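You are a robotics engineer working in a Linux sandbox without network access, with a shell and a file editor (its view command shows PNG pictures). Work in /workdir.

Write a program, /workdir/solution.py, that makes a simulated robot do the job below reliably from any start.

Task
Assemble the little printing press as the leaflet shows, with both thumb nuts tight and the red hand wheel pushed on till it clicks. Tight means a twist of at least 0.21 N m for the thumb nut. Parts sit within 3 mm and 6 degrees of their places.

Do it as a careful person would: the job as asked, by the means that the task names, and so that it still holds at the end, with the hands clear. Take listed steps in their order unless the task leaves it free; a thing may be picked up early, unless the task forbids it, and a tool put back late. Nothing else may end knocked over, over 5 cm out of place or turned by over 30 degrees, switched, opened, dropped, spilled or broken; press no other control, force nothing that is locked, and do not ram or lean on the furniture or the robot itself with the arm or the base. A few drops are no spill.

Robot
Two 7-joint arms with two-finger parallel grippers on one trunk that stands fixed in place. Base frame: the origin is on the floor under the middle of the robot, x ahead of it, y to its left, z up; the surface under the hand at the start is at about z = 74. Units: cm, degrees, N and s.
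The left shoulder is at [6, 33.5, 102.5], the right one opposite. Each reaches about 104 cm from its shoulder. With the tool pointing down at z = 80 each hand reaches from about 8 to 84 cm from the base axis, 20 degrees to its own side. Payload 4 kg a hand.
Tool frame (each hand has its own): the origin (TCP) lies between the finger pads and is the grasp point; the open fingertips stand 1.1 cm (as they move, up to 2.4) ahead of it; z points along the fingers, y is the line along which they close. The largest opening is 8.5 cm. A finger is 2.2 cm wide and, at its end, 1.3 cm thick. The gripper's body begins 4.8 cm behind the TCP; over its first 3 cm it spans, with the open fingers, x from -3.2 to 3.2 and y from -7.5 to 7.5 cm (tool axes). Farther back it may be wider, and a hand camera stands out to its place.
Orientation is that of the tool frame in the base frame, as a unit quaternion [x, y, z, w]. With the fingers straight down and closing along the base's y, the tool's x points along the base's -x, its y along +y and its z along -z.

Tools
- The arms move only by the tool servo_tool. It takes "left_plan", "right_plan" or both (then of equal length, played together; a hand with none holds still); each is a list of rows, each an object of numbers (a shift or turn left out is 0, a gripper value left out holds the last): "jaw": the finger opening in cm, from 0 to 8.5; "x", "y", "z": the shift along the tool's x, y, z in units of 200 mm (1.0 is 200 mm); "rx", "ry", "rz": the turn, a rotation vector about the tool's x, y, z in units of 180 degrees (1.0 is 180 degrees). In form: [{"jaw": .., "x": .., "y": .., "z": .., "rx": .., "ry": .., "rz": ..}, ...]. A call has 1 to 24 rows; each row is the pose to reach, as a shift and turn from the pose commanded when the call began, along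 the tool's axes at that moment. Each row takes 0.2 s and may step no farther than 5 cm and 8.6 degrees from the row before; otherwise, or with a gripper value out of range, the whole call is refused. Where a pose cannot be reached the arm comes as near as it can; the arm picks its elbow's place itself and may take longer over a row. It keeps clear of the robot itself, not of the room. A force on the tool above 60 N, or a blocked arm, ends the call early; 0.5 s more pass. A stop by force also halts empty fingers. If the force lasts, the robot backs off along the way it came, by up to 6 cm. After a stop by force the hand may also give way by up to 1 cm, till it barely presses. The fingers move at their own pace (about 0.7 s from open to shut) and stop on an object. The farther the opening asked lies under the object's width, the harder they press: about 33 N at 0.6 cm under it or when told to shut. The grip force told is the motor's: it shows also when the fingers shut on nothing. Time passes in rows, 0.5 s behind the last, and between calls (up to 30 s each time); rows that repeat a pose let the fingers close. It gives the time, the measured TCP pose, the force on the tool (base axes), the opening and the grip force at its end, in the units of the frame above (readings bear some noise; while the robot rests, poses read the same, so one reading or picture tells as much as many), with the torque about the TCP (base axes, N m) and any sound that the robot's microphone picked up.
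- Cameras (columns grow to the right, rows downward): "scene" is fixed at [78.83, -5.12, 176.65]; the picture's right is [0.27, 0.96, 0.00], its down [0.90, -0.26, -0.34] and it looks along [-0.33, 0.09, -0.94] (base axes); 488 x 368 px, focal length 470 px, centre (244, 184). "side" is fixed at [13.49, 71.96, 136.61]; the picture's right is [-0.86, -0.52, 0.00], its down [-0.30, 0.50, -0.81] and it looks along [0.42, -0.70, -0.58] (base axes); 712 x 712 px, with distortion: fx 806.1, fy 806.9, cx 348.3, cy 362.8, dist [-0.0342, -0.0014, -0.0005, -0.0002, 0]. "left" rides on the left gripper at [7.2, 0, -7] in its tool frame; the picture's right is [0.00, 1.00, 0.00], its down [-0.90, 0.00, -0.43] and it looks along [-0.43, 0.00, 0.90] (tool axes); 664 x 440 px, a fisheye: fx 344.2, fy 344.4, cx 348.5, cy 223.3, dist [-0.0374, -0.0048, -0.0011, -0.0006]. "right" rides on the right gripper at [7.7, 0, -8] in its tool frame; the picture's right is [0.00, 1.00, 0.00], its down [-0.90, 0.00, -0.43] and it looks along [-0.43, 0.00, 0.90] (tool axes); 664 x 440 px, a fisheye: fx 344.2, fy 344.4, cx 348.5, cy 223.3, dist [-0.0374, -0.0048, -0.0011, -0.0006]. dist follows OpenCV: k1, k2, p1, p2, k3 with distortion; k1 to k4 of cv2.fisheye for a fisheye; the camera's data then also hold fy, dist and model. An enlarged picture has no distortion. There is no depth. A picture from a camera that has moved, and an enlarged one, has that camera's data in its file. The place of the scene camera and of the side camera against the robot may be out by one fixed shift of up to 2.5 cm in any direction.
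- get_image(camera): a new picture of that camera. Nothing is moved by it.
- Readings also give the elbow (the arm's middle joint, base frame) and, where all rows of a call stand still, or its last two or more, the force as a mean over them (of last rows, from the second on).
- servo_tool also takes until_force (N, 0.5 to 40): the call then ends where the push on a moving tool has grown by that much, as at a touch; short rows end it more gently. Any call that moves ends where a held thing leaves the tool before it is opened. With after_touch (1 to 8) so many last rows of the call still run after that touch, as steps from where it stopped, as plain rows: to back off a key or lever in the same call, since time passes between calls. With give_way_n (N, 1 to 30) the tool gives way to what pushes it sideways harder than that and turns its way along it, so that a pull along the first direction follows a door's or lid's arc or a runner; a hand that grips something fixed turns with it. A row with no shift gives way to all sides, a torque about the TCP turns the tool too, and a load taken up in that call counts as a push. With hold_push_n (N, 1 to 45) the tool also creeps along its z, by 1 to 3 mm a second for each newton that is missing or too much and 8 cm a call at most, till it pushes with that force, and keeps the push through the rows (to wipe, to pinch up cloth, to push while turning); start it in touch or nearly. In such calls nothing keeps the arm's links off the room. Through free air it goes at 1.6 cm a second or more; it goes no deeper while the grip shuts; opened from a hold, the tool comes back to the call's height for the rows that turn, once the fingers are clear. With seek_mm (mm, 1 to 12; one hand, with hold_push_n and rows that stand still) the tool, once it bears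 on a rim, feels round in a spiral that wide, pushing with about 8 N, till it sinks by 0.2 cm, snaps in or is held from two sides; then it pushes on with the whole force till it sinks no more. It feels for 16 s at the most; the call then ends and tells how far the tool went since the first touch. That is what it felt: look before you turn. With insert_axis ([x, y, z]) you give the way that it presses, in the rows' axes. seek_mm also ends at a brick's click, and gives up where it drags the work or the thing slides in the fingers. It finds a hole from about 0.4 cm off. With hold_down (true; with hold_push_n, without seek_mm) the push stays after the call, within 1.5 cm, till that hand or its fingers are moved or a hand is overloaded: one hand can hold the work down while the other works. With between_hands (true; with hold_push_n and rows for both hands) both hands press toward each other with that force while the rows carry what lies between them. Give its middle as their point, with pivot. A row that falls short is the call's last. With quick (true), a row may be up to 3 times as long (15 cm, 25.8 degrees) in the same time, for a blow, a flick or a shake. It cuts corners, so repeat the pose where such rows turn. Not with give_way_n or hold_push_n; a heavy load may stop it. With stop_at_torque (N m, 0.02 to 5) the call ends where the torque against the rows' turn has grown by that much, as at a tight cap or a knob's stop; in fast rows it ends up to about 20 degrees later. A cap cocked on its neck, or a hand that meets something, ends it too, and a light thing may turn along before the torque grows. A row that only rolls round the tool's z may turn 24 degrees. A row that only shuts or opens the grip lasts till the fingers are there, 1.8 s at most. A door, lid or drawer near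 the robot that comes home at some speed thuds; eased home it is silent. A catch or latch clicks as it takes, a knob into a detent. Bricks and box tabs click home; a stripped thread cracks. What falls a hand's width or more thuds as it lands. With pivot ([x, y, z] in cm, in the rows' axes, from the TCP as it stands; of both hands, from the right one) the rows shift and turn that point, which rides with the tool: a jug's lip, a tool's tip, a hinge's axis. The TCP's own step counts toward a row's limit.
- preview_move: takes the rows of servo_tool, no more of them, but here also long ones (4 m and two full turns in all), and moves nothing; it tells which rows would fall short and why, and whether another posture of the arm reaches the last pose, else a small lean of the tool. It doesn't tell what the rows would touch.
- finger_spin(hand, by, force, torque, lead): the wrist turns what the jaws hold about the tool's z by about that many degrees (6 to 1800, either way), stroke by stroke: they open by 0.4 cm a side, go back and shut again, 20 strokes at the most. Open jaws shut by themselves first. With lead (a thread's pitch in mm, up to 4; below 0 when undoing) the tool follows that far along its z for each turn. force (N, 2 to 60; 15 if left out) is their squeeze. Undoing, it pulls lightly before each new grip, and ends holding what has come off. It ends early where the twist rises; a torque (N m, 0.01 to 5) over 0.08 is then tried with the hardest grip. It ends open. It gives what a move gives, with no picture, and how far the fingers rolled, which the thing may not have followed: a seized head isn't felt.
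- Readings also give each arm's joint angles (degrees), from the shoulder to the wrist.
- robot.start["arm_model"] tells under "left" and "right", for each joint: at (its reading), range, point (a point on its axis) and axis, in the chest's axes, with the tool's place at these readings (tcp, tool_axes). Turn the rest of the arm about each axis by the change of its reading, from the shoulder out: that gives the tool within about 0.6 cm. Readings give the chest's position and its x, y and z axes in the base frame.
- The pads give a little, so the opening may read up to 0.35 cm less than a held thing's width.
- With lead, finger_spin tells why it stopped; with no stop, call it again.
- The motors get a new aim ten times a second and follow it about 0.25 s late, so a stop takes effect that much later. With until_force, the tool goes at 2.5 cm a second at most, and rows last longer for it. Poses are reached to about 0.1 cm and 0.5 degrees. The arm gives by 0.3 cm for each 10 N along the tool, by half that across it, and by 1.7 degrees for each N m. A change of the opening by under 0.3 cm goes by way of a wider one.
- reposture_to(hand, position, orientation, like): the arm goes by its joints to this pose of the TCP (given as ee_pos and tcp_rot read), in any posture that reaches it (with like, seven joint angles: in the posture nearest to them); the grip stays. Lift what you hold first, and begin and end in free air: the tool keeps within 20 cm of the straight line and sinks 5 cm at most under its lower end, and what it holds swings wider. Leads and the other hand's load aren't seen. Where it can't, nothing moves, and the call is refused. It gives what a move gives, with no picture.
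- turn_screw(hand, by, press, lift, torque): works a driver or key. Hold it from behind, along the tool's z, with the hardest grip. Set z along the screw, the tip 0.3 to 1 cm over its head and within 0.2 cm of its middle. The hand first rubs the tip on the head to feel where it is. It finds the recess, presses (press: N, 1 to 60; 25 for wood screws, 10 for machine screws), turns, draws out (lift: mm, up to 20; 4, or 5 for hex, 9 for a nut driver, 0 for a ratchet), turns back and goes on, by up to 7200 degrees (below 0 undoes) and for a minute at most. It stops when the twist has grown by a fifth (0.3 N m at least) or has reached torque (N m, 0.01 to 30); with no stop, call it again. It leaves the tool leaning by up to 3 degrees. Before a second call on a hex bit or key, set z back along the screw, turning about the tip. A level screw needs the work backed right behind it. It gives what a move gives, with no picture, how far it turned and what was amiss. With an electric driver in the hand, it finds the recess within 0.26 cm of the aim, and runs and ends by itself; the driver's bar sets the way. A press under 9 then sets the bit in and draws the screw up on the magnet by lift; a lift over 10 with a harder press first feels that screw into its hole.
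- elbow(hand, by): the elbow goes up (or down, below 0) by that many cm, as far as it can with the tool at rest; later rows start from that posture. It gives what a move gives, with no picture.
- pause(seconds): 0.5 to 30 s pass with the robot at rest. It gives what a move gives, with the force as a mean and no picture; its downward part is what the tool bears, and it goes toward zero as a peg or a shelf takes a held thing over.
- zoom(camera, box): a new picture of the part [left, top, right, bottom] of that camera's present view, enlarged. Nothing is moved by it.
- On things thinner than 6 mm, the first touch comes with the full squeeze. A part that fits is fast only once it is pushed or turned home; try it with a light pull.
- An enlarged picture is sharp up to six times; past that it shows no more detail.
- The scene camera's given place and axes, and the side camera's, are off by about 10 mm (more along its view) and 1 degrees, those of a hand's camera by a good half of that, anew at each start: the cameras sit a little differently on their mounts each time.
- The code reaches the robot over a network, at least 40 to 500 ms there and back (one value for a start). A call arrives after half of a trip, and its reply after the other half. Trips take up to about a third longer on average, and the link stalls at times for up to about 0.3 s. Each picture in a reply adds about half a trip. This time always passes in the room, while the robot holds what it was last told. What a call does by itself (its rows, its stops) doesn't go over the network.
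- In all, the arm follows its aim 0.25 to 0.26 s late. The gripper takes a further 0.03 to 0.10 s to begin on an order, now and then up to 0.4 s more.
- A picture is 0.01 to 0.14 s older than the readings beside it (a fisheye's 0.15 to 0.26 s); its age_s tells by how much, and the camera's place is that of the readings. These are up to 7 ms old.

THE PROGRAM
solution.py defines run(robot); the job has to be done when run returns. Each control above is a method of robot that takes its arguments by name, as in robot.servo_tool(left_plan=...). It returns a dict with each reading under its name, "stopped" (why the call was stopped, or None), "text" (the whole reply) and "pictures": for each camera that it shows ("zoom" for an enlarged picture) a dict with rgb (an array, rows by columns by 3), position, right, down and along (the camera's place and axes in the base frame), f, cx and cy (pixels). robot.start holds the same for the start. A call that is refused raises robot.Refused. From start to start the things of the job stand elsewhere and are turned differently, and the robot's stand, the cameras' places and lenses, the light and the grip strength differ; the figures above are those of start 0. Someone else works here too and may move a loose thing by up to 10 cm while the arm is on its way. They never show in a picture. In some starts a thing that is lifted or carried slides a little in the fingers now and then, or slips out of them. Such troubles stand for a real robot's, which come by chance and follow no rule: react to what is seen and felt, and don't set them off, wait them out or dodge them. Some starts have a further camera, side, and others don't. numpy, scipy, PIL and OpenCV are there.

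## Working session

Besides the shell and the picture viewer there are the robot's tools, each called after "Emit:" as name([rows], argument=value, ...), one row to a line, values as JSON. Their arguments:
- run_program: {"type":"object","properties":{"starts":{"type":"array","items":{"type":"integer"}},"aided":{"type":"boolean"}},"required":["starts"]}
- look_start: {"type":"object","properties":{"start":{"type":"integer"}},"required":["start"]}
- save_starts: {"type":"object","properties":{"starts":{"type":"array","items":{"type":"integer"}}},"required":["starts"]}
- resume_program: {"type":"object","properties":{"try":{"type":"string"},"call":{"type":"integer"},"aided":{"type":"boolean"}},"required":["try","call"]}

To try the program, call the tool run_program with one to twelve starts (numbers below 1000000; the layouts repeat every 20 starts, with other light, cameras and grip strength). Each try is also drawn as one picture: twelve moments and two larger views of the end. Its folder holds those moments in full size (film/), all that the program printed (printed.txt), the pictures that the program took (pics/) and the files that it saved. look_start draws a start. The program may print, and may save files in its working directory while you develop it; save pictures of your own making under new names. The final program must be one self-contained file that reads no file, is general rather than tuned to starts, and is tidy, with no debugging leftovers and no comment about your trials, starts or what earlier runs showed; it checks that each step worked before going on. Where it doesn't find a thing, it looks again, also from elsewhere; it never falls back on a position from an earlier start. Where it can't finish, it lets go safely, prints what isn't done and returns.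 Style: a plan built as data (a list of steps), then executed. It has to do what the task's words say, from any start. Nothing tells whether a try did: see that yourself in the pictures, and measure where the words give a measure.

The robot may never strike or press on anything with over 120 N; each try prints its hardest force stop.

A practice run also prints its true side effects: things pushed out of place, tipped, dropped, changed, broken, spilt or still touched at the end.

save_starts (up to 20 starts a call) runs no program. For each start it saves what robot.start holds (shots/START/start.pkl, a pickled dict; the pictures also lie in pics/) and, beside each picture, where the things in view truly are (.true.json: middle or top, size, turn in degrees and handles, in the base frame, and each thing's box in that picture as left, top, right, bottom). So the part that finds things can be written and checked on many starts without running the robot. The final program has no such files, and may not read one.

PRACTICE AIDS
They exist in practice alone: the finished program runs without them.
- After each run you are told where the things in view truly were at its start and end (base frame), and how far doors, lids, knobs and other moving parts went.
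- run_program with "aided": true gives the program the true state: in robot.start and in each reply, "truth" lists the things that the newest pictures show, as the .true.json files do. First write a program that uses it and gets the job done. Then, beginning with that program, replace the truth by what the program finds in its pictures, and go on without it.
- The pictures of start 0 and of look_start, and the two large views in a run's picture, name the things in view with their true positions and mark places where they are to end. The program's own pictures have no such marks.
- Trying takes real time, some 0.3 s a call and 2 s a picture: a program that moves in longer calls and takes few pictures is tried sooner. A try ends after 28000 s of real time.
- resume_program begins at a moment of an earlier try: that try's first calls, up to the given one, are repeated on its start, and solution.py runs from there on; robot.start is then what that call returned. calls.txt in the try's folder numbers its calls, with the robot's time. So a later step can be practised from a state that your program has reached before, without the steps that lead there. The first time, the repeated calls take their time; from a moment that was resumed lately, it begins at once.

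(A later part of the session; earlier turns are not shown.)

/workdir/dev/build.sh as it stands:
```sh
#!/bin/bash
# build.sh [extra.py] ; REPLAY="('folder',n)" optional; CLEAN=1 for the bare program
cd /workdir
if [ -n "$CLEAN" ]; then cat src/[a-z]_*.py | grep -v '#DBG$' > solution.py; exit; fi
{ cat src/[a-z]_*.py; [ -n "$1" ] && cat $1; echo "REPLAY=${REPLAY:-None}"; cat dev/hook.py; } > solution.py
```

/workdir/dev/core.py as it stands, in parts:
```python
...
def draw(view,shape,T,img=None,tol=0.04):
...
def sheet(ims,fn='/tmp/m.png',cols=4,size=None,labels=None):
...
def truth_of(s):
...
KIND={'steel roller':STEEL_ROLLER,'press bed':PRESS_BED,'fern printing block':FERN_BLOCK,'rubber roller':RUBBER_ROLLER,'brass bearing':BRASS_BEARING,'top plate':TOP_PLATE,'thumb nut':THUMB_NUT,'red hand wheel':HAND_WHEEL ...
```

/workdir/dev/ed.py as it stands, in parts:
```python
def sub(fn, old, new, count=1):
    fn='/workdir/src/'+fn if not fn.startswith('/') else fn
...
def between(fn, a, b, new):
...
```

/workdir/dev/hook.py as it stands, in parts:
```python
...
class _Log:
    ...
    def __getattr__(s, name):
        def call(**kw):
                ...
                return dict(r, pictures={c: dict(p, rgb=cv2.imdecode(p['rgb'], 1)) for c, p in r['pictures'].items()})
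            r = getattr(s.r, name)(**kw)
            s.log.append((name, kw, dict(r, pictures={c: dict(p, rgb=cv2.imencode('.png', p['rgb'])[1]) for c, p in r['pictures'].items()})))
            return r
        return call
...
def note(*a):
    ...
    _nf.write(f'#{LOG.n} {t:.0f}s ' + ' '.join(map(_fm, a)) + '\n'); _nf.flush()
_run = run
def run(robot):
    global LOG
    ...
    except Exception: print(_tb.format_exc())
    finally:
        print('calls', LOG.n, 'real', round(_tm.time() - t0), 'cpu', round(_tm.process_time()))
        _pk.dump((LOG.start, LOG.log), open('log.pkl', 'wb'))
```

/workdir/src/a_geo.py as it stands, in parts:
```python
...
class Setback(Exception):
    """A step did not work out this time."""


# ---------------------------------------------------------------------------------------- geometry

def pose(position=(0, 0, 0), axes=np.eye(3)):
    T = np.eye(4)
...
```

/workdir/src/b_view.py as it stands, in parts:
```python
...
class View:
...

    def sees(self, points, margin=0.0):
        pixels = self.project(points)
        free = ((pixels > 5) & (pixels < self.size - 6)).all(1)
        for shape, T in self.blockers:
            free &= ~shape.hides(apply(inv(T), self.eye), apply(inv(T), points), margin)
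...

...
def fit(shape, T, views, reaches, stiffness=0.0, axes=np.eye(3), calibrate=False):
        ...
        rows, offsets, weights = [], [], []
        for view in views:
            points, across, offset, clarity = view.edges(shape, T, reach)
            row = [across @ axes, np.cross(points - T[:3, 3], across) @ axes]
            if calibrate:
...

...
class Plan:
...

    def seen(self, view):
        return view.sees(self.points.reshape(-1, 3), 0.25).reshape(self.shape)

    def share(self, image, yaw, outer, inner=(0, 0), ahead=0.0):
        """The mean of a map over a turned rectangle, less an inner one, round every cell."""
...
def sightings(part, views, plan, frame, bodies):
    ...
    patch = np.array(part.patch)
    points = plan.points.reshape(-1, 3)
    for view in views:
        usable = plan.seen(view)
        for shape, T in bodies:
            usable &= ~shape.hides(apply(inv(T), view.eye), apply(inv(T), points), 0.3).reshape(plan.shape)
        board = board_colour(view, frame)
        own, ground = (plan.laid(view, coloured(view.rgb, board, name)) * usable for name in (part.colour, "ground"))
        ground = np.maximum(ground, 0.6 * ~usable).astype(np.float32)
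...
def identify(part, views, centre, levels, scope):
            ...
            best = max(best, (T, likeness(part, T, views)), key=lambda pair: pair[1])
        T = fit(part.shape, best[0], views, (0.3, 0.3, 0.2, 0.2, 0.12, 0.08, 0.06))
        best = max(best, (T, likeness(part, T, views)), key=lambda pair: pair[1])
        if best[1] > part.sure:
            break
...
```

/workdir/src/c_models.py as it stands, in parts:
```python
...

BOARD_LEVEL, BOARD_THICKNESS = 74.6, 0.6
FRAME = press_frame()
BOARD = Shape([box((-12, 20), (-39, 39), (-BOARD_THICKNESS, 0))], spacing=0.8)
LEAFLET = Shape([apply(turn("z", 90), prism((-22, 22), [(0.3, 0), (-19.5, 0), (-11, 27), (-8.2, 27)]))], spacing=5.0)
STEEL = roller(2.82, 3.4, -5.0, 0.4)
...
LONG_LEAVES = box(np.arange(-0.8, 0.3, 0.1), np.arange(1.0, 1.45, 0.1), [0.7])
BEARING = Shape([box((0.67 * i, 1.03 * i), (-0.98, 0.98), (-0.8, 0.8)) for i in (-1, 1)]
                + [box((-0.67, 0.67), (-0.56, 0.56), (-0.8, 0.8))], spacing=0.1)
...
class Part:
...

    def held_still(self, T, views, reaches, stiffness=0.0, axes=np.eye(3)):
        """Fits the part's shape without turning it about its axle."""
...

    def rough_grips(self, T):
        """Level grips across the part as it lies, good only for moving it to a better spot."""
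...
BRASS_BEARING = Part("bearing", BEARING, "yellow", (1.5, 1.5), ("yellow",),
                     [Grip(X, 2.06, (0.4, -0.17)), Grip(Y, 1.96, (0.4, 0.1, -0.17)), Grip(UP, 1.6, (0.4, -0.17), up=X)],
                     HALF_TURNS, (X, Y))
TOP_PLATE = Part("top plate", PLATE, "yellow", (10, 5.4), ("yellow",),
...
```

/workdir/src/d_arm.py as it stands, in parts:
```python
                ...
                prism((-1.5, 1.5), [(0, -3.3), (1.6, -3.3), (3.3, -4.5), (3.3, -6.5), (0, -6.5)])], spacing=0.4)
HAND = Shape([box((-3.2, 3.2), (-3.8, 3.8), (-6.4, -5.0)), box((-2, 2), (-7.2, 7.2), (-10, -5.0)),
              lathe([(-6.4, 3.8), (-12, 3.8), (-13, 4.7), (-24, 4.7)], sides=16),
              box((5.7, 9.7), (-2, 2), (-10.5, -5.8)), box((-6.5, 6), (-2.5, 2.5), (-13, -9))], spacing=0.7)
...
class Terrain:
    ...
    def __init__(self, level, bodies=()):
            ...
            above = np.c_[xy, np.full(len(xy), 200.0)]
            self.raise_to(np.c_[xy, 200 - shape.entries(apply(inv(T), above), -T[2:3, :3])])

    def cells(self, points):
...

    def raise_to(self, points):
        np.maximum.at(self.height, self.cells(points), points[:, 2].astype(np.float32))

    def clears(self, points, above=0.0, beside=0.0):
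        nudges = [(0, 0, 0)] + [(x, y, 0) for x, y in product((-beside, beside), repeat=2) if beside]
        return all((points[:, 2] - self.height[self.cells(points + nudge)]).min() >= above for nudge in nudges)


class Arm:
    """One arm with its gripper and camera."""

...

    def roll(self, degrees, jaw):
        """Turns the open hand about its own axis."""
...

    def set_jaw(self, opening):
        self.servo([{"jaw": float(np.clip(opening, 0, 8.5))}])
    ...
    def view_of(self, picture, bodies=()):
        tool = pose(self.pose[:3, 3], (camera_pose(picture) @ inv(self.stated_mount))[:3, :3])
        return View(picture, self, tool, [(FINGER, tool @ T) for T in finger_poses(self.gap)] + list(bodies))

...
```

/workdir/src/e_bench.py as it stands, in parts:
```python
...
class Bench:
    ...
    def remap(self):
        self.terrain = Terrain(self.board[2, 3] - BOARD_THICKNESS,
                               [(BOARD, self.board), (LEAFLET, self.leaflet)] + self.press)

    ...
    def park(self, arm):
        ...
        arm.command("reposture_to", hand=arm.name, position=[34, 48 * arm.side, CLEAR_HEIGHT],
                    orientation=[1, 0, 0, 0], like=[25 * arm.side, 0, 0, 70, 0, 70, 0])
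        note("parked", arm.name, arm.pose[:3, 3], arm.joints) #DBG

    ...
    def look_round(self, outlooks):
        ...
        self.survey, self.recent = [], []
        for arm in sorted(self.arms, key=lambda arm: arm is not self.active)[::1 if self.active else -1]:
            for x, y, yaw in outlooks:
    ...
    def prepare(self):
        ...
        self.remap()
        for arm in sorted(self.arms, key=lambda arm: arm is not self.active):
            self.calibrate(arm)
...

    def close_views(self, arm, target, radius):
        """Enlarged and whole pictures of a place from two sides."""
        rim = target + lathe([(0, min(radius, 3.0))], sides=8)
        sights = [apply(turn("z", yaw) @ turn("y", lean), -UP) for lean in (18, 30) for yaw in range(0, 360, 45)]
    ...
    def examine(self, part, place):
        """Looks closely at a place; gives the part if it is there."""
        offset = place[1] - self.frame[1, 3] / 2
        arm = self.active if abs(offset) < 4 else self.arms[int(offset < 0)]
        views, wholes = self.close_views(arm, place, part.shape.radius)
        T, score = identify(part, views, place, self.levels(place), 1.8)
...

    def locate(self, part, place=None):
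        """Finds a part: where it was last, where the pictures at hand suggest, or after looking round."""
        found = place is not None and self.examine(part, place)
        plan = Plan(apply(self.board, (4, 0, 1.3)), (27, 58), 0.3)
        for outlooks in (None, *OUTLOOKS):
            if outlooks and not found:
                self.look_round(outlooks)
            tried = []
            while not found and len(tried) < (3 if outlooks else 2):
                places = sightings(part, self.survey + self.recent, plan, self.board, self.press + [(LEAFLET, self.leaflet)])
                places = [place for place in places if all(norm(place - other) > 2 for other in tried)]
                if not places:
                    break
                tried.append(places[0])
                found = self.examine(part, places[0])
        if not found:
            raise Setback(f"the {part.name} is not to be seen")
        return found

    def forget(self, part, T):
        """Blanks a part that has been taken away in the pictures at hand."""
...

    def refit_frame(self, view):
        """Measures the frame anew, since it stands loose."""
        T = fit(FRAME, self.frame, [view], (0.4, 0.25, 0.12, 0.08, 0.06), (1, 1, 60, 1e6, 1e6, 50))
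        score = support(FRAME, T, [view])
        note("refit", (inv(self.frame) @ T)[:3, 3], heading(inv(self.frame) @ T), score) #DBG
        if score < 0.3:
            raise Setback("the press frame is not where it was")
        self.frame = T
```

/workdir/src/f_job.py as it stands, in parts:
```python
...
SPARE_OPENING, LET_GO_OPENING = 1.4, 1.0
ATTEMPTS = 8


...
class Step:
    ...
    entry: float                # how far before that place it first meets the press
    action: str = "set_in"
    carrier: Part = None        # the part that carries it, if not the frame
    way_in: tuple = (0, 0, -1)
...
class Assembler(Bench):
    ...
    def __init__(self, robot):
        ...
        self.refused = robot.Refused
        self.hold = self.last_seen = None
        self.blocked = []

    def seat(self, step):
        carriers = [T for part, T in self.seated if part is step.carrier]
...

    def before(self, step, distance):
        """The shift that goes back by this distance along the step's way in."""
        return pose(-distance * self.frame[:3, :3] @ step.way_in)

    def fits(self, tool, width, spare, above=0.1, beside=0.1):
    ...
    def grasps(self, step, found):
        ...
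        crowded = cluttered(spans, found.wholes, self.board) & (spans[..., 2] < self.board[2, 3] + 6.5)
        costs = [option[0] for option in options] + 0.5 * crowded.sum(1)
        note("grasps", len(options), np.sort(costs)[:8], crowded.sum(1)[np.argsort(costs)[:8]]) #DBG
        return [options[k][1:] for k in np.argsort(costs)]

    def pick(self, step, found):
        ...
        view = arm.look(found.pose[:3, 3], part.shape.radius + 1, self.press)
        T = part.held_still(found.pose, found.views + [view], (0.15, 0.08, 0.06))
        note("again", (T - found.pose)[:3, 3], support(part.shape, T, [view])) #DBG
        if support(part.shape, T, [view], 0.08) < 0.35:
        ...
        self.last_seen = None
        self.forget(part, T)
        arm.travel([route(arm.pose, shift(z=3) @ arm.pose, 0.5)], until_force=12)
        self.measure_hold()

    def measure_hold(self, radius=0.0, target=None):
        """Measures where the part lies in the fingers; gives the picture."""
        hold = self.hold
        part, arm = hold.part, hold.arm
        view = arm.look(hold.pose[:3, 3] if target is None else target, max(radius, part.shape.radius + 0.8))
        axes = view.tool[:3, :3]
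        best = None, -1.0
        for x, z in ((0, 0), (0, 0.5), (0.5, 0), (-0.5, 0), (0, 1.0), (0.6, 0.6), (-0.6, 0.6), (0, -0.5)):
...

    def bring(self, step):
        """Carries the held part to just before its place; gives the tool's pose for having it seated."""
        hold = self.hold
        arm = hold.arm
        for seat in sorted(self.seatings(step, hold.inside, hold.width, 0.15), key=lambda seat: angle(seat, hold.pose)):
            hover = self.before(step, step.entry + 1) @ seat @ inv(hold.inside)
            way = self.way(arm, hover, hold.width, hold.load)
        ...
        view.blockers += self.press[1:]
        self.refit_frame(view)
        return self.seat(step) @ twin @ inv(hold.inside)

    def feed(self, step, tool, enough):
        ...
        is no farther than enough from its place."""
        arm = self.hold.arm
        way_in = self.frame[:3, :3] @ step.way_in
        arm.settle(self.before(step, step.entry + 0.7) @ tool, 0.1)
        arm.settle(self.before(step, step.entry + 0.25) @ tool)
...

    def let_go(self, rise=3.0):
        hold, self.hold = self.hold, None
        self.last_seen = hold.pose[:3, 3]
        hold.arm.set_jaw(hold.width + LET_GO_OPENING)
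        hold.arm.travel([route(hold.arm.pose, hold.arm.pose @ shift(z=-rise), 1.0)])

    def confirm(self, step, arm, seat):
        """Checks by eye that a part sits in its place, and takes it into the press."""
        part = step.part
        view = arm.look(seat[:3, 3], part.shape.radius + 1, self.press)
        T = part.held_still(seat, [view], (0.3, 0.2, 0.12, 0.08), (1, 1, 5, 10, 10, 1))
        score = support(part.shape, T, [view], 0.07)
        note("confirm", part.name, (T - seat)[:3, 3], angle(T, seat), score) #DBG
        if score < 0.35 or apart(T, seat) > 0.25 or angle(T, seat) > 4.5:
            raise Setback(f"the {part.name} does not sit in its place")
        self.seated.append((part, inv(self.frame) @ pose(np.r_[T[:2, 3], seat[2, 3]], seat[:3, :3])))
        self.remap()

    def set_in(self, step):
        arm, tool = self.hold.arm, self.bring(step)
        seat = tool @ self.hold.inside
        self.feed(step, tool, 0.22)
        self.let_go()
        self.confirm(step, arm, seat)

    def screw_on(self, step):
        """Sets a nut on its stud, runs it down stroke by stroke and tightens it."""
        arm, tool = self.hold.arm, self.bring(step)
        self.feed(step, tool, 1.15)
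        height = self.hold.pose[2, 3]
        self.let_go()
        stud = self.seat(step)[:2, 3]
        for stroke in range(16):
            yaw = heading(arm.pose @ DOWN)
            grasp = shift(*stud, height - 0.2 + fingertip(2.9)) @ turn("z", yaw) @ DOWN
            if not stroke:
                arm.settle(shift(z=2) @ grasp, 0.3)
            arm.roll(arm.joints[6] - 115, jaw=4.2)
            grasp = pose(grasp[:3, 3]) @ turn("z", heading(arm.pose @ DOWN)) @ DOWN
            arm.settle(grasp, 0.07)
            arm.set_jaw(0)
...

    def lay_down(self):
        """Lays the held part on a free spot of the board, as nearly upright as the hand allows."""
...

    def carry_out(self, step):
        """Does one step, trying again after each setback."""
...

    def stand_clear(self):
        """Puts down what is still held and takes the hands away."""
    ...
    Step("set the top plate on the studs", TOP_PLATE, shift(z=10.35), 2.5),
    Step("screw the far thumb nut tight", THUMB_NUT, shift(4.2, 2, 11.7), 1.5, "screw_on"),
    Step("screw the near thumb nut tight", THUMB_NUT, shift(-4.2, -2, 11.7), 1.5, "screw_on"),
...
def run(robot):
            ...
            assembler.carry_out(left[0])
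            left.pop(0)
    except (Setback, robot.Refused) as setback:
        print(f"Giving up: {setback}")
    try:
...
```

```bash
cd /workdir; cp -r src /tmp/src_v1; cat > /tmp/e.py <<'E'
exec(open('/workdir/dev/ed.py').read())
# ---- geometry
sub('a_geo.py','''    """A step did not work out this time."""
''','''    """A step did not work out this time."""


class DeadEnd(Exception):
    """Trying again will not help."""
''')
# ---- vision
between('b_view.py','    def seen(self, view):','    def share(','''    def seen(self, view, bodies=()):
        """Which cells a picture shows, leaving out the silhouettes of its blockers and of the bodies."""
        hidden, origin = np.zeros(self.shape, np.uint8), self.points[0, 0]
        for shape, T in view.blockers + list(bodies):
            for corners in shape.pieces:
                rays = apply(T, corners) - view.eye
                spots = view.eye + rays * (origin[2] - view.eye[2]) / np.minimum(rays[:, 2:], -0.5)
                cells = np.rint((spots - origin)[:, 1::-1] / self.cell).astype(np.int32)
                cv2.fillConvexPoly(hidden, cv2.convexHull(cells), 1)
        return view.frames(self.points) & (cv2.dilate(hidden, np.ones((3, 3))) == 0)

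''')
sub('b_view.py','''    def sees(self, points, margin=0.0):
        pixels = self.project(points)
        free = ((pixels > 5) & (pixels < self.size - 6)).all(1)
''','''    def frames(self, points):
        pixels = self.project(points)
        return ((pixels > 5) & (pixels < self.size - 6)).all(-1)

    def sees(self, points, margin=0.0):
        free = self.frames(points)
''')
sub('b_view.py','''    points = plan.points.reshape(-1, 3)
    for view in views:
        usable = plan.seen(view)
        for shape, T in bodies:
            usable &= ~shape.hides(apply(inv(T), view.eye), apply(inv(T), points), 0.3).reshape(plan.shape)
        board = board_colour(view, frame)
''','''    for view in views:
        usable, board = plan.seen(view, bodies), board_colour(view, frame)
''')
sub('b_view.py','''        T = fit(part.shape, best[0], views, (0.3, 0.3, 0.2, 0.2, 0.12, 0.08, 0.06))
        best = max(best, (T, likeness(part, T, views)), key=lambda pair: pair[1])
''','''        for T in best[0] @ np.array(HALF_TURNS):
            T = fit(part.shape, T, views, (0.3, 0.3, 0.2, 0.2, 0.12, 0.08, 0.06))
            best = max(best, (T, likeness(part, T, views)), key=lambda pair: pair[1])
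''')
# ---- models
sub('c_models.py','''BOARD_LEVEL, BOARD_THICKNESS = 74.6, 0.6
FRAME = press_frame()
BOARD = Shape([box((-12, 20), (-39, 39), (-BOARD_THICKNESS, 0))], spacing=0.8)
''','''def flange(side):
    outline = [(1.03, 0.79), (0.66, 0.79), (0.66, -0.33), (0.89, -0.49), (1.03, -0.49)]
    return np.array([(side * x, y, z) for y in (-0.98, 0.98) for x, z in outline])


BOARD_LEVEL, BOARD_THICKNESS = 74.6, 0.6
FRAME = press_frame()
BOARD = Shape([box((-12, 20), (-39, 39), (-BOARD_THICKNESS, 0))], spacing=0.8)
CRADLES = Shape([box((x - 0.5, x + 0.5), (y - 1.6, y + 1.6), (0, 2.1)) for x in (-6.2, 2.2) for y in (-17, 17)]
                + [box((-7.9, -3.8), (-28.2, -21.8), (0, 1.9))], spacing=2.0)
''')
between('c_models.py','BEARING = Shape(','PLATE = ','BEARING = Shape([flange(-1), flange(1), box((-0.72, 0.72), (-0.55, 0.55), (-0.79, 0.79))], spacing=0.1)\n')
between('c_models.py','    def held_still(','    def rough_grips','''    def unrolled(self, T, reference):
        """The same pose, but turned about a level axle just as the reference is."""
        if self.axle == "x":
            return pose(T[:3, 3], (aligning(reference[:3, 0], T[:3, 0]) @ reference)[:3, :3])
        return T

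    def skew(self, a, b):
        """The angle by which two of its poses differ, as far as that matters to the press."""
        if self.axle:
            return min(tilt(np.roll((inv(a) @ b @ twin)[:3, k], 2 - k))
                       for k in ["xyz".index(self.axle)] for twin in self.equals)
        return min(angle(a, b @ twin) for twin in self.equals)

''')
sub('c_models.py','''                     [Grip(X, 2.06, (0.4, -0.17)), Grip(Y, 1.96, (0.4, 0.1, -0.17)), Grip(UP, 1.6, (0.4, -0.17), up=X)],
                     HALF_TURNS, (X, Y))''','''                     [Grip(X, 2.1, (0.4, -0.17)), Grip(Y, 2.0, (0.4, 0.1, -0.17)), Grip(UP, 1.6, (0.4, -0.17), up=X)],
                     (np.eye(4), turn("z", 180)), (-UP, X, Y))''')
# ---- arms
sub('d_arm.py','''HAND = Shape([box((-3.2, 3.2), (-3.8, 3.8), (-6.4, -5.0)), box((-2, 2), (-7.2, 7.2), (-10, -5.0)),
''','''PALM = Shape([box((-3.2, 3.2), (-3.8, 3.8), (-6.4, -5.0))], spacing=2.0)
HAND = Shape([PALM.corners, box((-2, 2), (-7.2, 7.2), (-10, -5.0)),
''')
sub('d_arm.py','''            self.raise_to(np.c_[xy, 200 - shape.entries(apply(inv(T), above), -T[2:3, :3])])
''','''            tops = 200 - shape.entries(apply(inv(T), above), -T[2:3, :3])
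            np.maximum.at(self.height, self.cells(xy), tops.astype(np.float32))
''')
between('d_arm.py','    def raise_to(','class Arm','''    def clears(self, points, above=0.0, beside=0.0):
        """Whether the points stay so far above everything, even when nudged aside."""
        nudges = [(0, 0, 0)] + [(x, y, 0) for x, y in product((-beside, beside), repeat=2) if beside]
        return all((points[:, 2] - self.height[self.cells(points + nudge)]).min() >= above for nudge in nudges)


''')
between('d_arm.py','    def roll(','    def set_jaw','''    def roll(self, degrees, rows=2):
        """Turns the hand about its own axis; above zero is the way that tightens."""
        self.servo([{"rz": degrees * min(k, rows - 1) / (rows - 1) / 180} for k in range(1, rows + 1)])

''')
sub('d_arm.py','''        return View(picture, self, tool, [(FINGER, tool @ T) for T in finger_poses(self.gap)] + list(bodies))''',
'''        return View(picture, self, tool, [(PALM, tool), *[(FINGER, tool @ T) for T in finger_poses(self.gap)], *bodies])''')
# ---- bench
sub('e_bench.py','''[(BOARD, self.board), (LEAFLET, self.leaflet)] + self.press)''','''[(BOARD, self.board), (CRADLES, self.board), (LEAFLET, self.leaflet)] + self.press)''')
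sub('e_bench.py','''like=[25 * arm.side, 0, 0, 70, 0, 70, 0])
''','''like=[-25, 0, 0, 90, 0, 85, 25])
        self.active = None
''')
sub('e_bench.py','''        for arm in sorted(self.arms, key=lambda arm: arm is not self.active)[::1 if self.active else -1]:''','''        for arm in sorted(self.arms, key=lambda arm: arm is not self.active):''')
sub('e_bench.py','''    def close_views(self, arm, target, radius):
        """Enlarged and whole pictures of a place from two sides."""
''','''    def close_views(self, arm, target, radius):
        """Enlarged and whole pictures of a place from two sides, as little hidden by the press as can be."""
''')
sub('e_bench.py','''        offset = place[1] - self.frame[1, 3] / 2
        arm = self.active if abs(offset) < 4 else self.arms[int(offset < 0)]
''','''        offset = place[1] - self.frame[1, 3] / 2
        arm = self.active if self.active and abs(offset) < 4 else self.arms[int(offset < 0)]
''')
between('e_bench.py','    def locate(','    def forget','''    def locate(self, part, place=None):
        """Finds a part: where it was last, where the pictures at hand suggest, or after looking round."""
        found = place is not None and self.examine(part, place)
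        plan, tried = Plan(apply(self.board, (4, 0, 1.3)), (27, 58), 0.3), []
        for outlooks in (None, *OUTLOOKS):
            if outlooks and not found:
                self.look_round(outlooks)
            for _ in range(0 if found else 3 if outlooks else 2):
                places = sightings(part, self.survey + self.recent, plan, self.board,
                                   self.press + [(LEAFLET, self.leaflet)])
                places = [place for place in places if all(norm(place - other) > 2 for other in tried)]
                found = bool(places) and self.examine(part, places[0])
                tried += places[:1]
                if found or not places:
                    break
        if not found:
            raise DeadEnd(f"the {part.name} is not to be seen")
        return found

''')
between('e_bench.py','    def refit_frame',None,'''    def refit_frame(self, view):
        """Measures the loose frame anew in a picture; tells whether it still stands about where it did."""
        T = fit(FRAME, self.frame, [view], (0.4, 0.25, 0.12, 0.08, 0.06), (1, 1, 60, 1e6, 1e6, 50))
        score = support(FRAME, T, [view])
        note("refit", (inv(self.frame) @ T)[:3, 3], heading(inv(self.frame) @ T), score) #DBG
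        if score > 0.35:
            self.frame = T
        return score > 0.35

    def find_frame(self, arm):
        """Looks for the frame round the place where it stood."""
        centre = apply(self.frame, (0, 0, 1))
        views = self.close_views(arm, centre, 21.0)[0]
        for view in views:
            view.blockers = [(shape, T) for shape, T in view.blockers if shape in (PALM, FINGER)]
        guesses = [((self.frame @ turn("z", yaw))[:3, :3], [self.frame[2, 3]]) for yaw in range(-45, 46, 3)]
        fits = [fit(FRAME, T, views, (0.6, 0.4, 0.25, 0.12, 0.08), (0, 0, 1e4, 1e7, 1e7, 0))
                for T in search(FRAME, views, centre, guesses, 12.0)[:5]]
        score, T = max(((support(FRAME, T, views, 0.08), T) for T in fits), key=lambda pair: pair[0])
        note("frame found", (inv(self.frame) @ T)[:3, 3], heading(inv(self.frame) @ T), score) #DBG
        if score < 0.35:
            raise Setback("the press frame is not to be seen")
        self.frame = T
        self.remap()

''')
# ---- job
sub('f_job.py','''ATTEMPTS = 8
''','''ATTEMPTS = 10
IN_PLACE, IN_LINE = 0.25, 4.5
THREAD_PITCH, TIGHTENING_TWIST = 1.25, 0.3
SLIDES = sorted(product((0, -0.4, 0.4), (0, 0.3, 0.6, 1.0), (0, -7, 7), (0, -8, 8)),
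                key=lambda slide: norm(np.divide(slide, (0.3, 0.5, 6, 6))))[:40]
''')
sub('f_job.py','''    action: str = "set_in"
''','''    action: str = "set_in"      # how it is put there ...
    finish: str = "confirm"     # ... and what is done once it has been let go
    enough: float = IN_PLACE    # how near to its place it must be for that
''')
sub('f_job.py','''    def before(self, step, distance):
        """The shift that goes back by this distance along the step's way in."""
        return pose(-distance * self.frame[:3, :3] @ step.way_in)
''','''    def way_in(self, step):
        return self.frame[:3, :3] @ step.way_in

    def before(self, step, distance):
        """The shift that goes back by this distance along the step's way in."""
        return pose(-distance * self.way_in(step))

    def remaining(self, step, T):
        """How far a part at this pose has still to go; infinite unless it lies on its way in."""
        offset = (self.seat(step) - T)[:3, 3]
        left = max(0.0, offset @ self.way_in(step))
        astray = norm(offset - left * self.way_in(step))
        return left if astray < IN_PLACE and step.part.skew(T, self.seat(step)) < IN_LINE else np.inf
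''')
sub('f_job.py','''        costs = [option[0] for option in options] + 0.5 * crowded.sum(1)
        note("grasps", len(options), np.sort(costs)[:8], crowded.sum(1)[np.argsort(costs)[:8]]) #DBG
''','''        crowding = crowded.sum(1)
        costs = [option[0] for option in options] + 0.5 * crowding + 3 * np.maximum(crowding - 5, 0)
        note("grasps", len(options), np.sort(costs)[:8], crowding[np.argsort(costs)[:8]]) #DBG
''')
sub('f_job.py','''        T = part.held_still(found.pose, found.views + [view], (0.15, 0.08, 0.06))
''','''        T = part.unrolled(fit(part.shape, found.pose, found.views + [view], (0.15, 0.08, 0.06)), found.pose)
''')
sub('f_job.py','''        self.last_seen = None
        self.forget(part, T)
        arm.travel([route(arm.pose, shift(z=3) @ arm.pose, 0.5)], until_force=12)
''','''        self.forget(part, T)
        away = self.before(step, 3) if self.remaining(step, T) < step.entry else shift(z=3)
        arm.travel([route(arm.pose, away @ arm.pose, 0.5)], until_force=12)
''')
between('f_job.py','    def measure_hold','    def bring','''    def measure_hold(self, radius=0.0):
        """Measures where the part lies in the fingers, in which it may have slid; gives the picture."""
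        hold = self.hold
        part, arm = hold.part, hold.arm
        view = arm.look(hold.pose[:3, 3], max(radius, part.shape.radius + 1.2))
        best = None, -1.0
        for slide in SLIDES:
            moved = shift(slide[0], 0, slide[1]) @ pose(hold.inside[:3, 3]) @ turn("y", slide[2]) @ turn("x", slide[3])
            T = fit(part.shape, view.tool @ moved @ pose(axes=hold.inside[:3, :3]), [view],
                    (0.3, 0.2, 0.12, 0.08, 0.05, 0.05), (0.3, 0.3, 1, 3, 1, 3), view.tool[:3, :3])
            best = max(best, (T, support(part.shape, T, [view], 0.04) - 0.04 * any(slide)), key=lambda pair: pair[1])
            if best[1] > 0.8:
                break
        inside = part.unrolled(inv(view.tool) @ best[0], hold.inside)
        note("in hand", inside[:3, 3], "moved", (inside - hold.inside)[:3, 3], np.degrees(rotvec(inside @ inv(hold.inside))), best[1], arm.gap) #DBG
        if best[1] < 0.3:
            hold.chances = 0
            raise Setback(f"the {part.name} cannot be made out in the fingers")
        hold.inside = inside
        view.blockers.append((part.shape, best[0]))
        return view

''')
sub('f_job.py','''        self.refit_frame(view)
        return self.seat''','''        if not self.refit_frame(view):
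            hold.chances += 1
            self.find_frame(next(other for other in self.arms if other is not arm))
            raise Setback("the press frame has been moved")
        return self.seat''')
sub('f_job.py','''        arm = hold.arm
        for seat in sorted(''','''        arm = hold.arm
        self.use(arm)
        for seat in sorted(''')
sub('f_job.py','''        arm = self.hold.arm
        way_in = self.frame[:3, :3] @ step.way_in
''','''        arm, way_in = self.hold.arm, self.way_in(step)
''')
between('f_job.py','    def let_go(','    def lay_down','''    def let_go(self, rise=3.0):
        """Opens the fingers and draws them back; gives the pose in which the part was left."""
        hold, self.hold = self.hold, None
        left_at = hold.pose
        self.last_seen = left_at[:3, 3]
        hold.arm.set_jaw(hold.width + LET_GO_OPENING)
        hold.arm.travel([route(hold.arm.pose, hold.arm.pose @ shift(z=-rise), 1.0)])
        return left_at

    def set_in(self, step):
        self.feed(step, self.bring(step), step.enough - 0.03)
        return self.let_go()

    def push_on(self, step):
        """Pushes the wheel on to its journal until it clicks."""
        arm, tool = self.hold.arm, self.bring(step)
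        arm.sounds.clear()
        self.feed(step, tool, 0.6)
        for force in (6, 10, 14):
            if not arm.sounds:
                arm.move(self.before(step, -0.3) @ tool, 0.08, until_force=force)
                note("push", force, (arm.pose - tool)[:3, 3], arm.reading("ft_force"), arm.sounds) #DBG
        if not arm.sounds:
            arm.move(self.before(step, step.entry + 1) @ tool, 0.3)
            raise Setback("the hand wheel did not click")
        return self.let_go(4.5)

    def confirm(self, step, arm, T):
        """Checks by eye that a part left at about this pose sits in its place, and takes it into the press."""
        part, seat = step.part, self.seat(step)
        view = arm.look(seat[:3, 3], part.shape.radius + 1, self.press)
        expected = min((seat @ twin for twin in part.equals), key=lambda twin: angle(twin, T))
        guess = pose(seat[:3, 3], (T if part.axle == "z" else expected)[:3, :3])
        T = fit(part.shape, guess, [view], (0.3, 0.2, 0.12, 0.08), (1, 1, 5, 10, 10, 1))
        score = support(part.shape, T, [view], 0.07)
        note("confirm", part.name, (T - seat)[:3, 3], part.skew(T, seat), score) #DBG
        if score < 0.45 or self.remaining(step, T) > IN_PLACE:
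            self.find_frame(arm)
            raise Setback(f"the {part.name} does not sit in its place")
        self.seated.append((part, inv(self.frame) @ pose(np.r_[T[:2, 3], seat[2, 3]], expected[:3, :3])))
        self.remap()

    def tighten(self, step, arm, T):
        """Runs a nut that stands on its stud down until it is tight."""
        width = step.part.grips[0].width
        centre = np.r_[self.seat(step)[:2, 3], T[2, 3] - 0.2 + fingertip(width)]
        yaws = sorted(heading(T) + np.arange(0, 360, 30), key=lambda yaw: angle(turn("z", yaw) @ DOWN, arm.pose))
        for yaw in yaws:
            grasp = pose(centre) @ turn("z", yaw) @ DOWN
            way = self.way(arm, shift(z=2.5) @ grasp, width + SPARE_OPENING)
            if way:
                break
        else:
            raise Setback("the thumb nut is out of reach")
        arm.travel(way[0], width + SPARE_OPENING)
        try:
            arm.travel([route(arm.pose, grasp, 0.4)], until_force=5)
            arm.settle(grasp, 0.07)
            for _ in range(6):
                reply = arm.command("finger_spin", hand=arm.name, by=1080, lead=THREAD_PITCH, torque=TIGHTENING_TWIST)
                note("spun", arm.pose[:3, 3], reply.get("fingers rolled"), arm.reading("ft_force"), arm.joints, reply["stopped"], reply.get("heard")) #DBG
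                if reply["stopped"] and self.holds_fast(arm, width):
                    break
            else:
                raise Setback("the thumb nut does not come tight")
        finally:
            arm.set_jaw(width + SPARE_OPENING)
            arm.move(shift(z=3) @ arm.pose)
        self.confirm(step, arm, arm.pose @ DOWN)

    def holds_fast(self, arm, width):
        """Twists the nut between the open fingers in small steps; tells whether it withstands the twist."""
        arm.roll(-30, rows=5)
        arm.set_jaw(0)
        if abs(arm.gap - width) > 0.35:
            raise Setback("the thumb nut is not on its stud")
        twists = []
        while len(twists) < 16 and sum(twist > 0.9 * TIGHTENING_TWIST for twist in twists) < 2:
            arm.roll(2)
            twists.append(arm.reading("torque")[2])
        note("twists", twists, arm.gap, arm.sounds) #DBG
        arm.set_jaw(width + SPARE_OPENING)
        return sum(twist > 0.9 * TIGHTENING_TWIST for twist in twists) >= 2

''')
between('f_job.py','    def carry_out','    def stand_clear','''    def attempt(self, step):
        """Takes a step on from wherever it stands; tells whether it is done."""
        if self.hold and self.hold.arm.gap < 0.5:
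            lost, self.hold = self.hold.pose[:3, 3], None
            self.last_seen = np.r_[lost[:2], max(self.levels(lost)) + 1]
            self.survey, self.recent = [], []
        if not self.hold:
            found = self.locate(step.part, self.last_seen)
            self.last_seen = found.pose[:3, 3]
            if self.remaining(step, found.pose) < step.enough:
                getattr(self, step.finish)(step, found.arm, found.pose)
                return True
            self.pick(step, found)
        if not self.hold.chances:
            self.lay_down()
            return False
        self.hold.chances -= 1
        arm = self.hold.arm
        getattr(self, step.finish)(step, arm, getattr(self, step.action)(step))
        return True

    def carry_out(self, step):
        """Does one step, trying again after each setback."""
        self.last_seen, self.blocked = None, []
        for _ in range(ATTEMPTS):
            try:
                if self.attempt(step):
                    return
            except (Setback, self.refused) as setback:
                print(f"{step.words}: {setback}")
                note("SETBACK", setback, [arm.pose[:3, 3] for arm in self.arms if arm is self.active]) #DBG
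                self.arms[0].command("pause", seconds=1)
        raise DeadEnd("it did not work in several tries")

''')
sub('f_job.py','''1.5, "screw_on"),''','''1.5, finish="tighten", enough=1.15),''',2)
sub('f_job.py','''            left.pop(0)
    except (Setback, robot.Refused) as setback:''','''            left.pop(0)
            assembler.stand_clear()
    except (Setback, DeadEnd, robot.Refused) as setback:''')
sub('f_job.py','''        part, arm = hold.part, hold.arm
        views = self.recent + self.survey
''','''        part, arm = hold.part, hold.arm
        self.use(arm)
        views = self.recent + self.survey
''')
sub('/workdir/dev/hook.py','''            r = getattr(s.r, name)(**kw)
''','''            r = getattr(s.r, name)(**kw)
            if r.get('t', 0) > 3000: raise TimeoutError('time cap')
''')
sub('/workdir/dev/hook.py','''    finally:
''','''    finally:
        _verdict(robot)
''')
sub('/workdir/dev/hook.py','''_run = run
''','''def _verdict(robot):
    th = robot.get_image(camera='scene').get('truth')
    if not th: return
    F = next(t for t in th if 'frame' in t['name'])
    T = shift(*F['centre'][:2], 74.6) @ turn('z', (F['yaw'] + 180) % 180 - 90)
    want = {'steel': [(0, 0, 2.7)], 'bed': [(0, 0, 4.7)], 'fern': [(0, -5.61, 5.5)], 'rubber': [(-1.2, 0, 7.6)], 'bearing': [(4.2, 0, 9), (-4.2, 0, 9)],
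            'plate': [(0, 0, 10.35)], 'nut': [(4.2, 2, 11.7), (-4.2, -2, 11.7)], 'wheel': [(-7.2, 0, 7.6)]}
    out = []
    for t in th:
        for k, ps in want.items():
            if k in t['name']:
                e = norm(apply(inv(T), t['centre']) - ps, axis=1).min()
                out.append(f"{k} {e:.2f}/{t['yaw'] - F['yaw']:.0f}/{t['tilt']}")
    note('VERDICT', F['centre'], F['yaw'], '; '.join(out))
_run = run
''')
E
python /tmp/e.py && dev/build.sh && python - <<'E'
exec(open('/workdir/dev/logs.py').read())
import time
B,log,notes=bench_from('/workdir/runs/011_start127')
B.leaflet=shift(56.57,-5.95,74.3)@turn('z',1); B.remap()
B.survey=[view_at(B,log,n) for n in (7,10,15,19)]
plan=Plan(apply(B.board,(4,0,1.3)),(27,58),0.3)
for p in KIND.values():
    t=time.time(); r=sightings(p,B.survey,plan,B.board,B.press+[(LEAFLET,B.leaflet)]); print(p.name,[x[:2].round(1).tolist() for x in r[:4]],round(time.time()-t,1))
print([(t['name'][:8],t['centre'][:2]) for t in truth_of(7)])
ims=[draw(view_at(B,log,n),CRADLES,B.board) for n in (54,58,198,202,707,711,727,310,222)]
S=Shape(CRADLES.pieces,spacing=0.15)
ims=[draw(view_at(B,log,n),S,B.board) for n in (54,58,198,202,707,711,727,310,72)]
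sheet(ims,'/tmp/m.png',3,400)
print(HAND_WHEEL.skew(turn('x',30)@turn('z',3),np.eye(4)),THUMB_NUT.skew(turn('z',17)@turn('x',2),np.eye(4)),STEEL_ROLLER.skew(turn('z',178),np.eye(4)),RUBBER_ROLLER.skew(turn('z',178),np.eye(4)))
E
```

```text
steel roller [[32.3, 11.8], [44.3, -27.8], [43.4, -58.7], [37.4, -58.7]] 1.4
press bed [[49.1, 29.2], [21.8, -60.2], [48.8, 19.3], [46.7, -23.0]] 1.8
fern block [[26.0, 20.5], [38.9, 29.5]] 0.4
rubber roller [[32.6, -22.4], [52.1, -1.7], [42.2, -36.8], [36.5, -21.8]] 1.4
bearing [[27.8, 33.4], [29.0, -36.2], [28.7, 31.6], [46.7, -56.3]] 0.4
top plate [[47.9, -18.8]] 1.5
thumb nut [[41.9, -35.6], [52.7, -2.3], [34.4, -22.1], [30.8, -22.1]] 0.3
hand wheel [[28.1, -29.6], [26.9, -32.9]] 1.2
[('steel ro', [33.2, 12.0]), ('rubber r', [32.0, -22.0]), ('press be', [49.1, 29.2]), ('fern pri', [25.9, 20.4]), ('brass be', [28.0, 33.1]), ('brass be', [28.8, -35.7]), ('top plat', [48.0, -18.4]), ('thumb nu', [52.8, -2.4]), ('thumb nu', [41.9, -35.6]), ('red hand', [29.6, -30.0]), ('hand pre', [35.2, -5.0]), ('beige pr', [39.2, -5.0]), ('printing', [66.2, -5.0])]
3.0000000000000444 2.0000000000001297 2.0000000000003118 177.9999999999997
```

View /tmp/m.png

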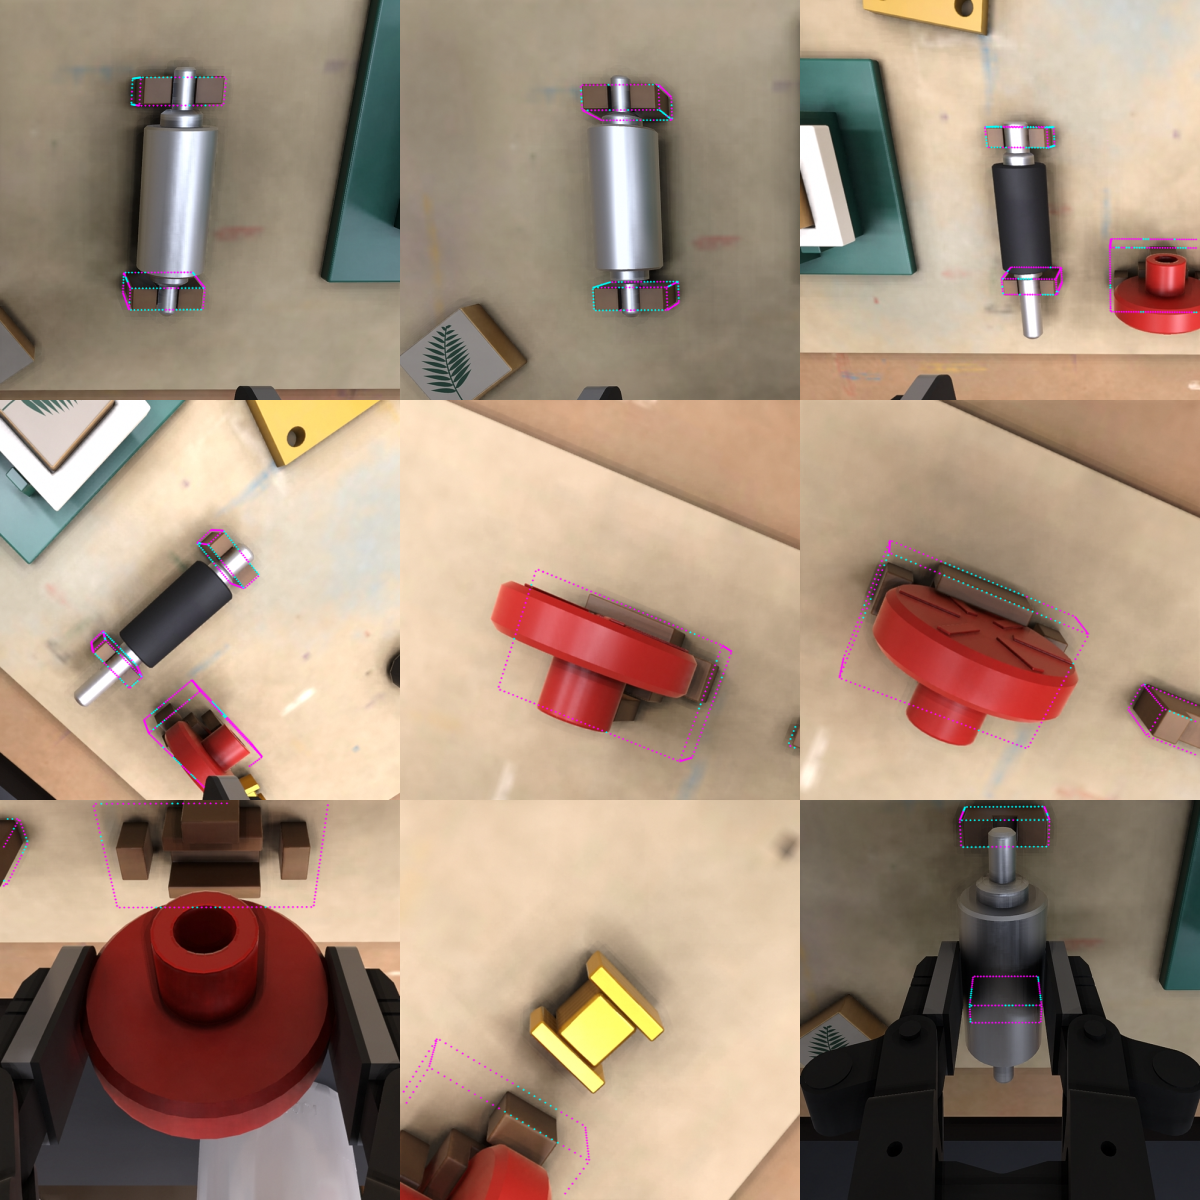

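```bash
cd /workdir; python - <<'E'
exec(open('/workdir/dev/ed.py').read())
sub('c_models.py','''+ [box((-7.9, -3.8), (-28.2, -21.8), (0, 1.9))], spacing=2.0)''','''+ [box((-7.9, -4.0), (-26.5, -23.5), (0, 1.9)), box((-7.3, -5.7), (-28, -22), (0, 1.5))], spacing=2.0)''')
E
dev/build.sh; python -m pyflakes solution.py 2>&1 | head
```

```text
python3.13: No module named pyflakes
```

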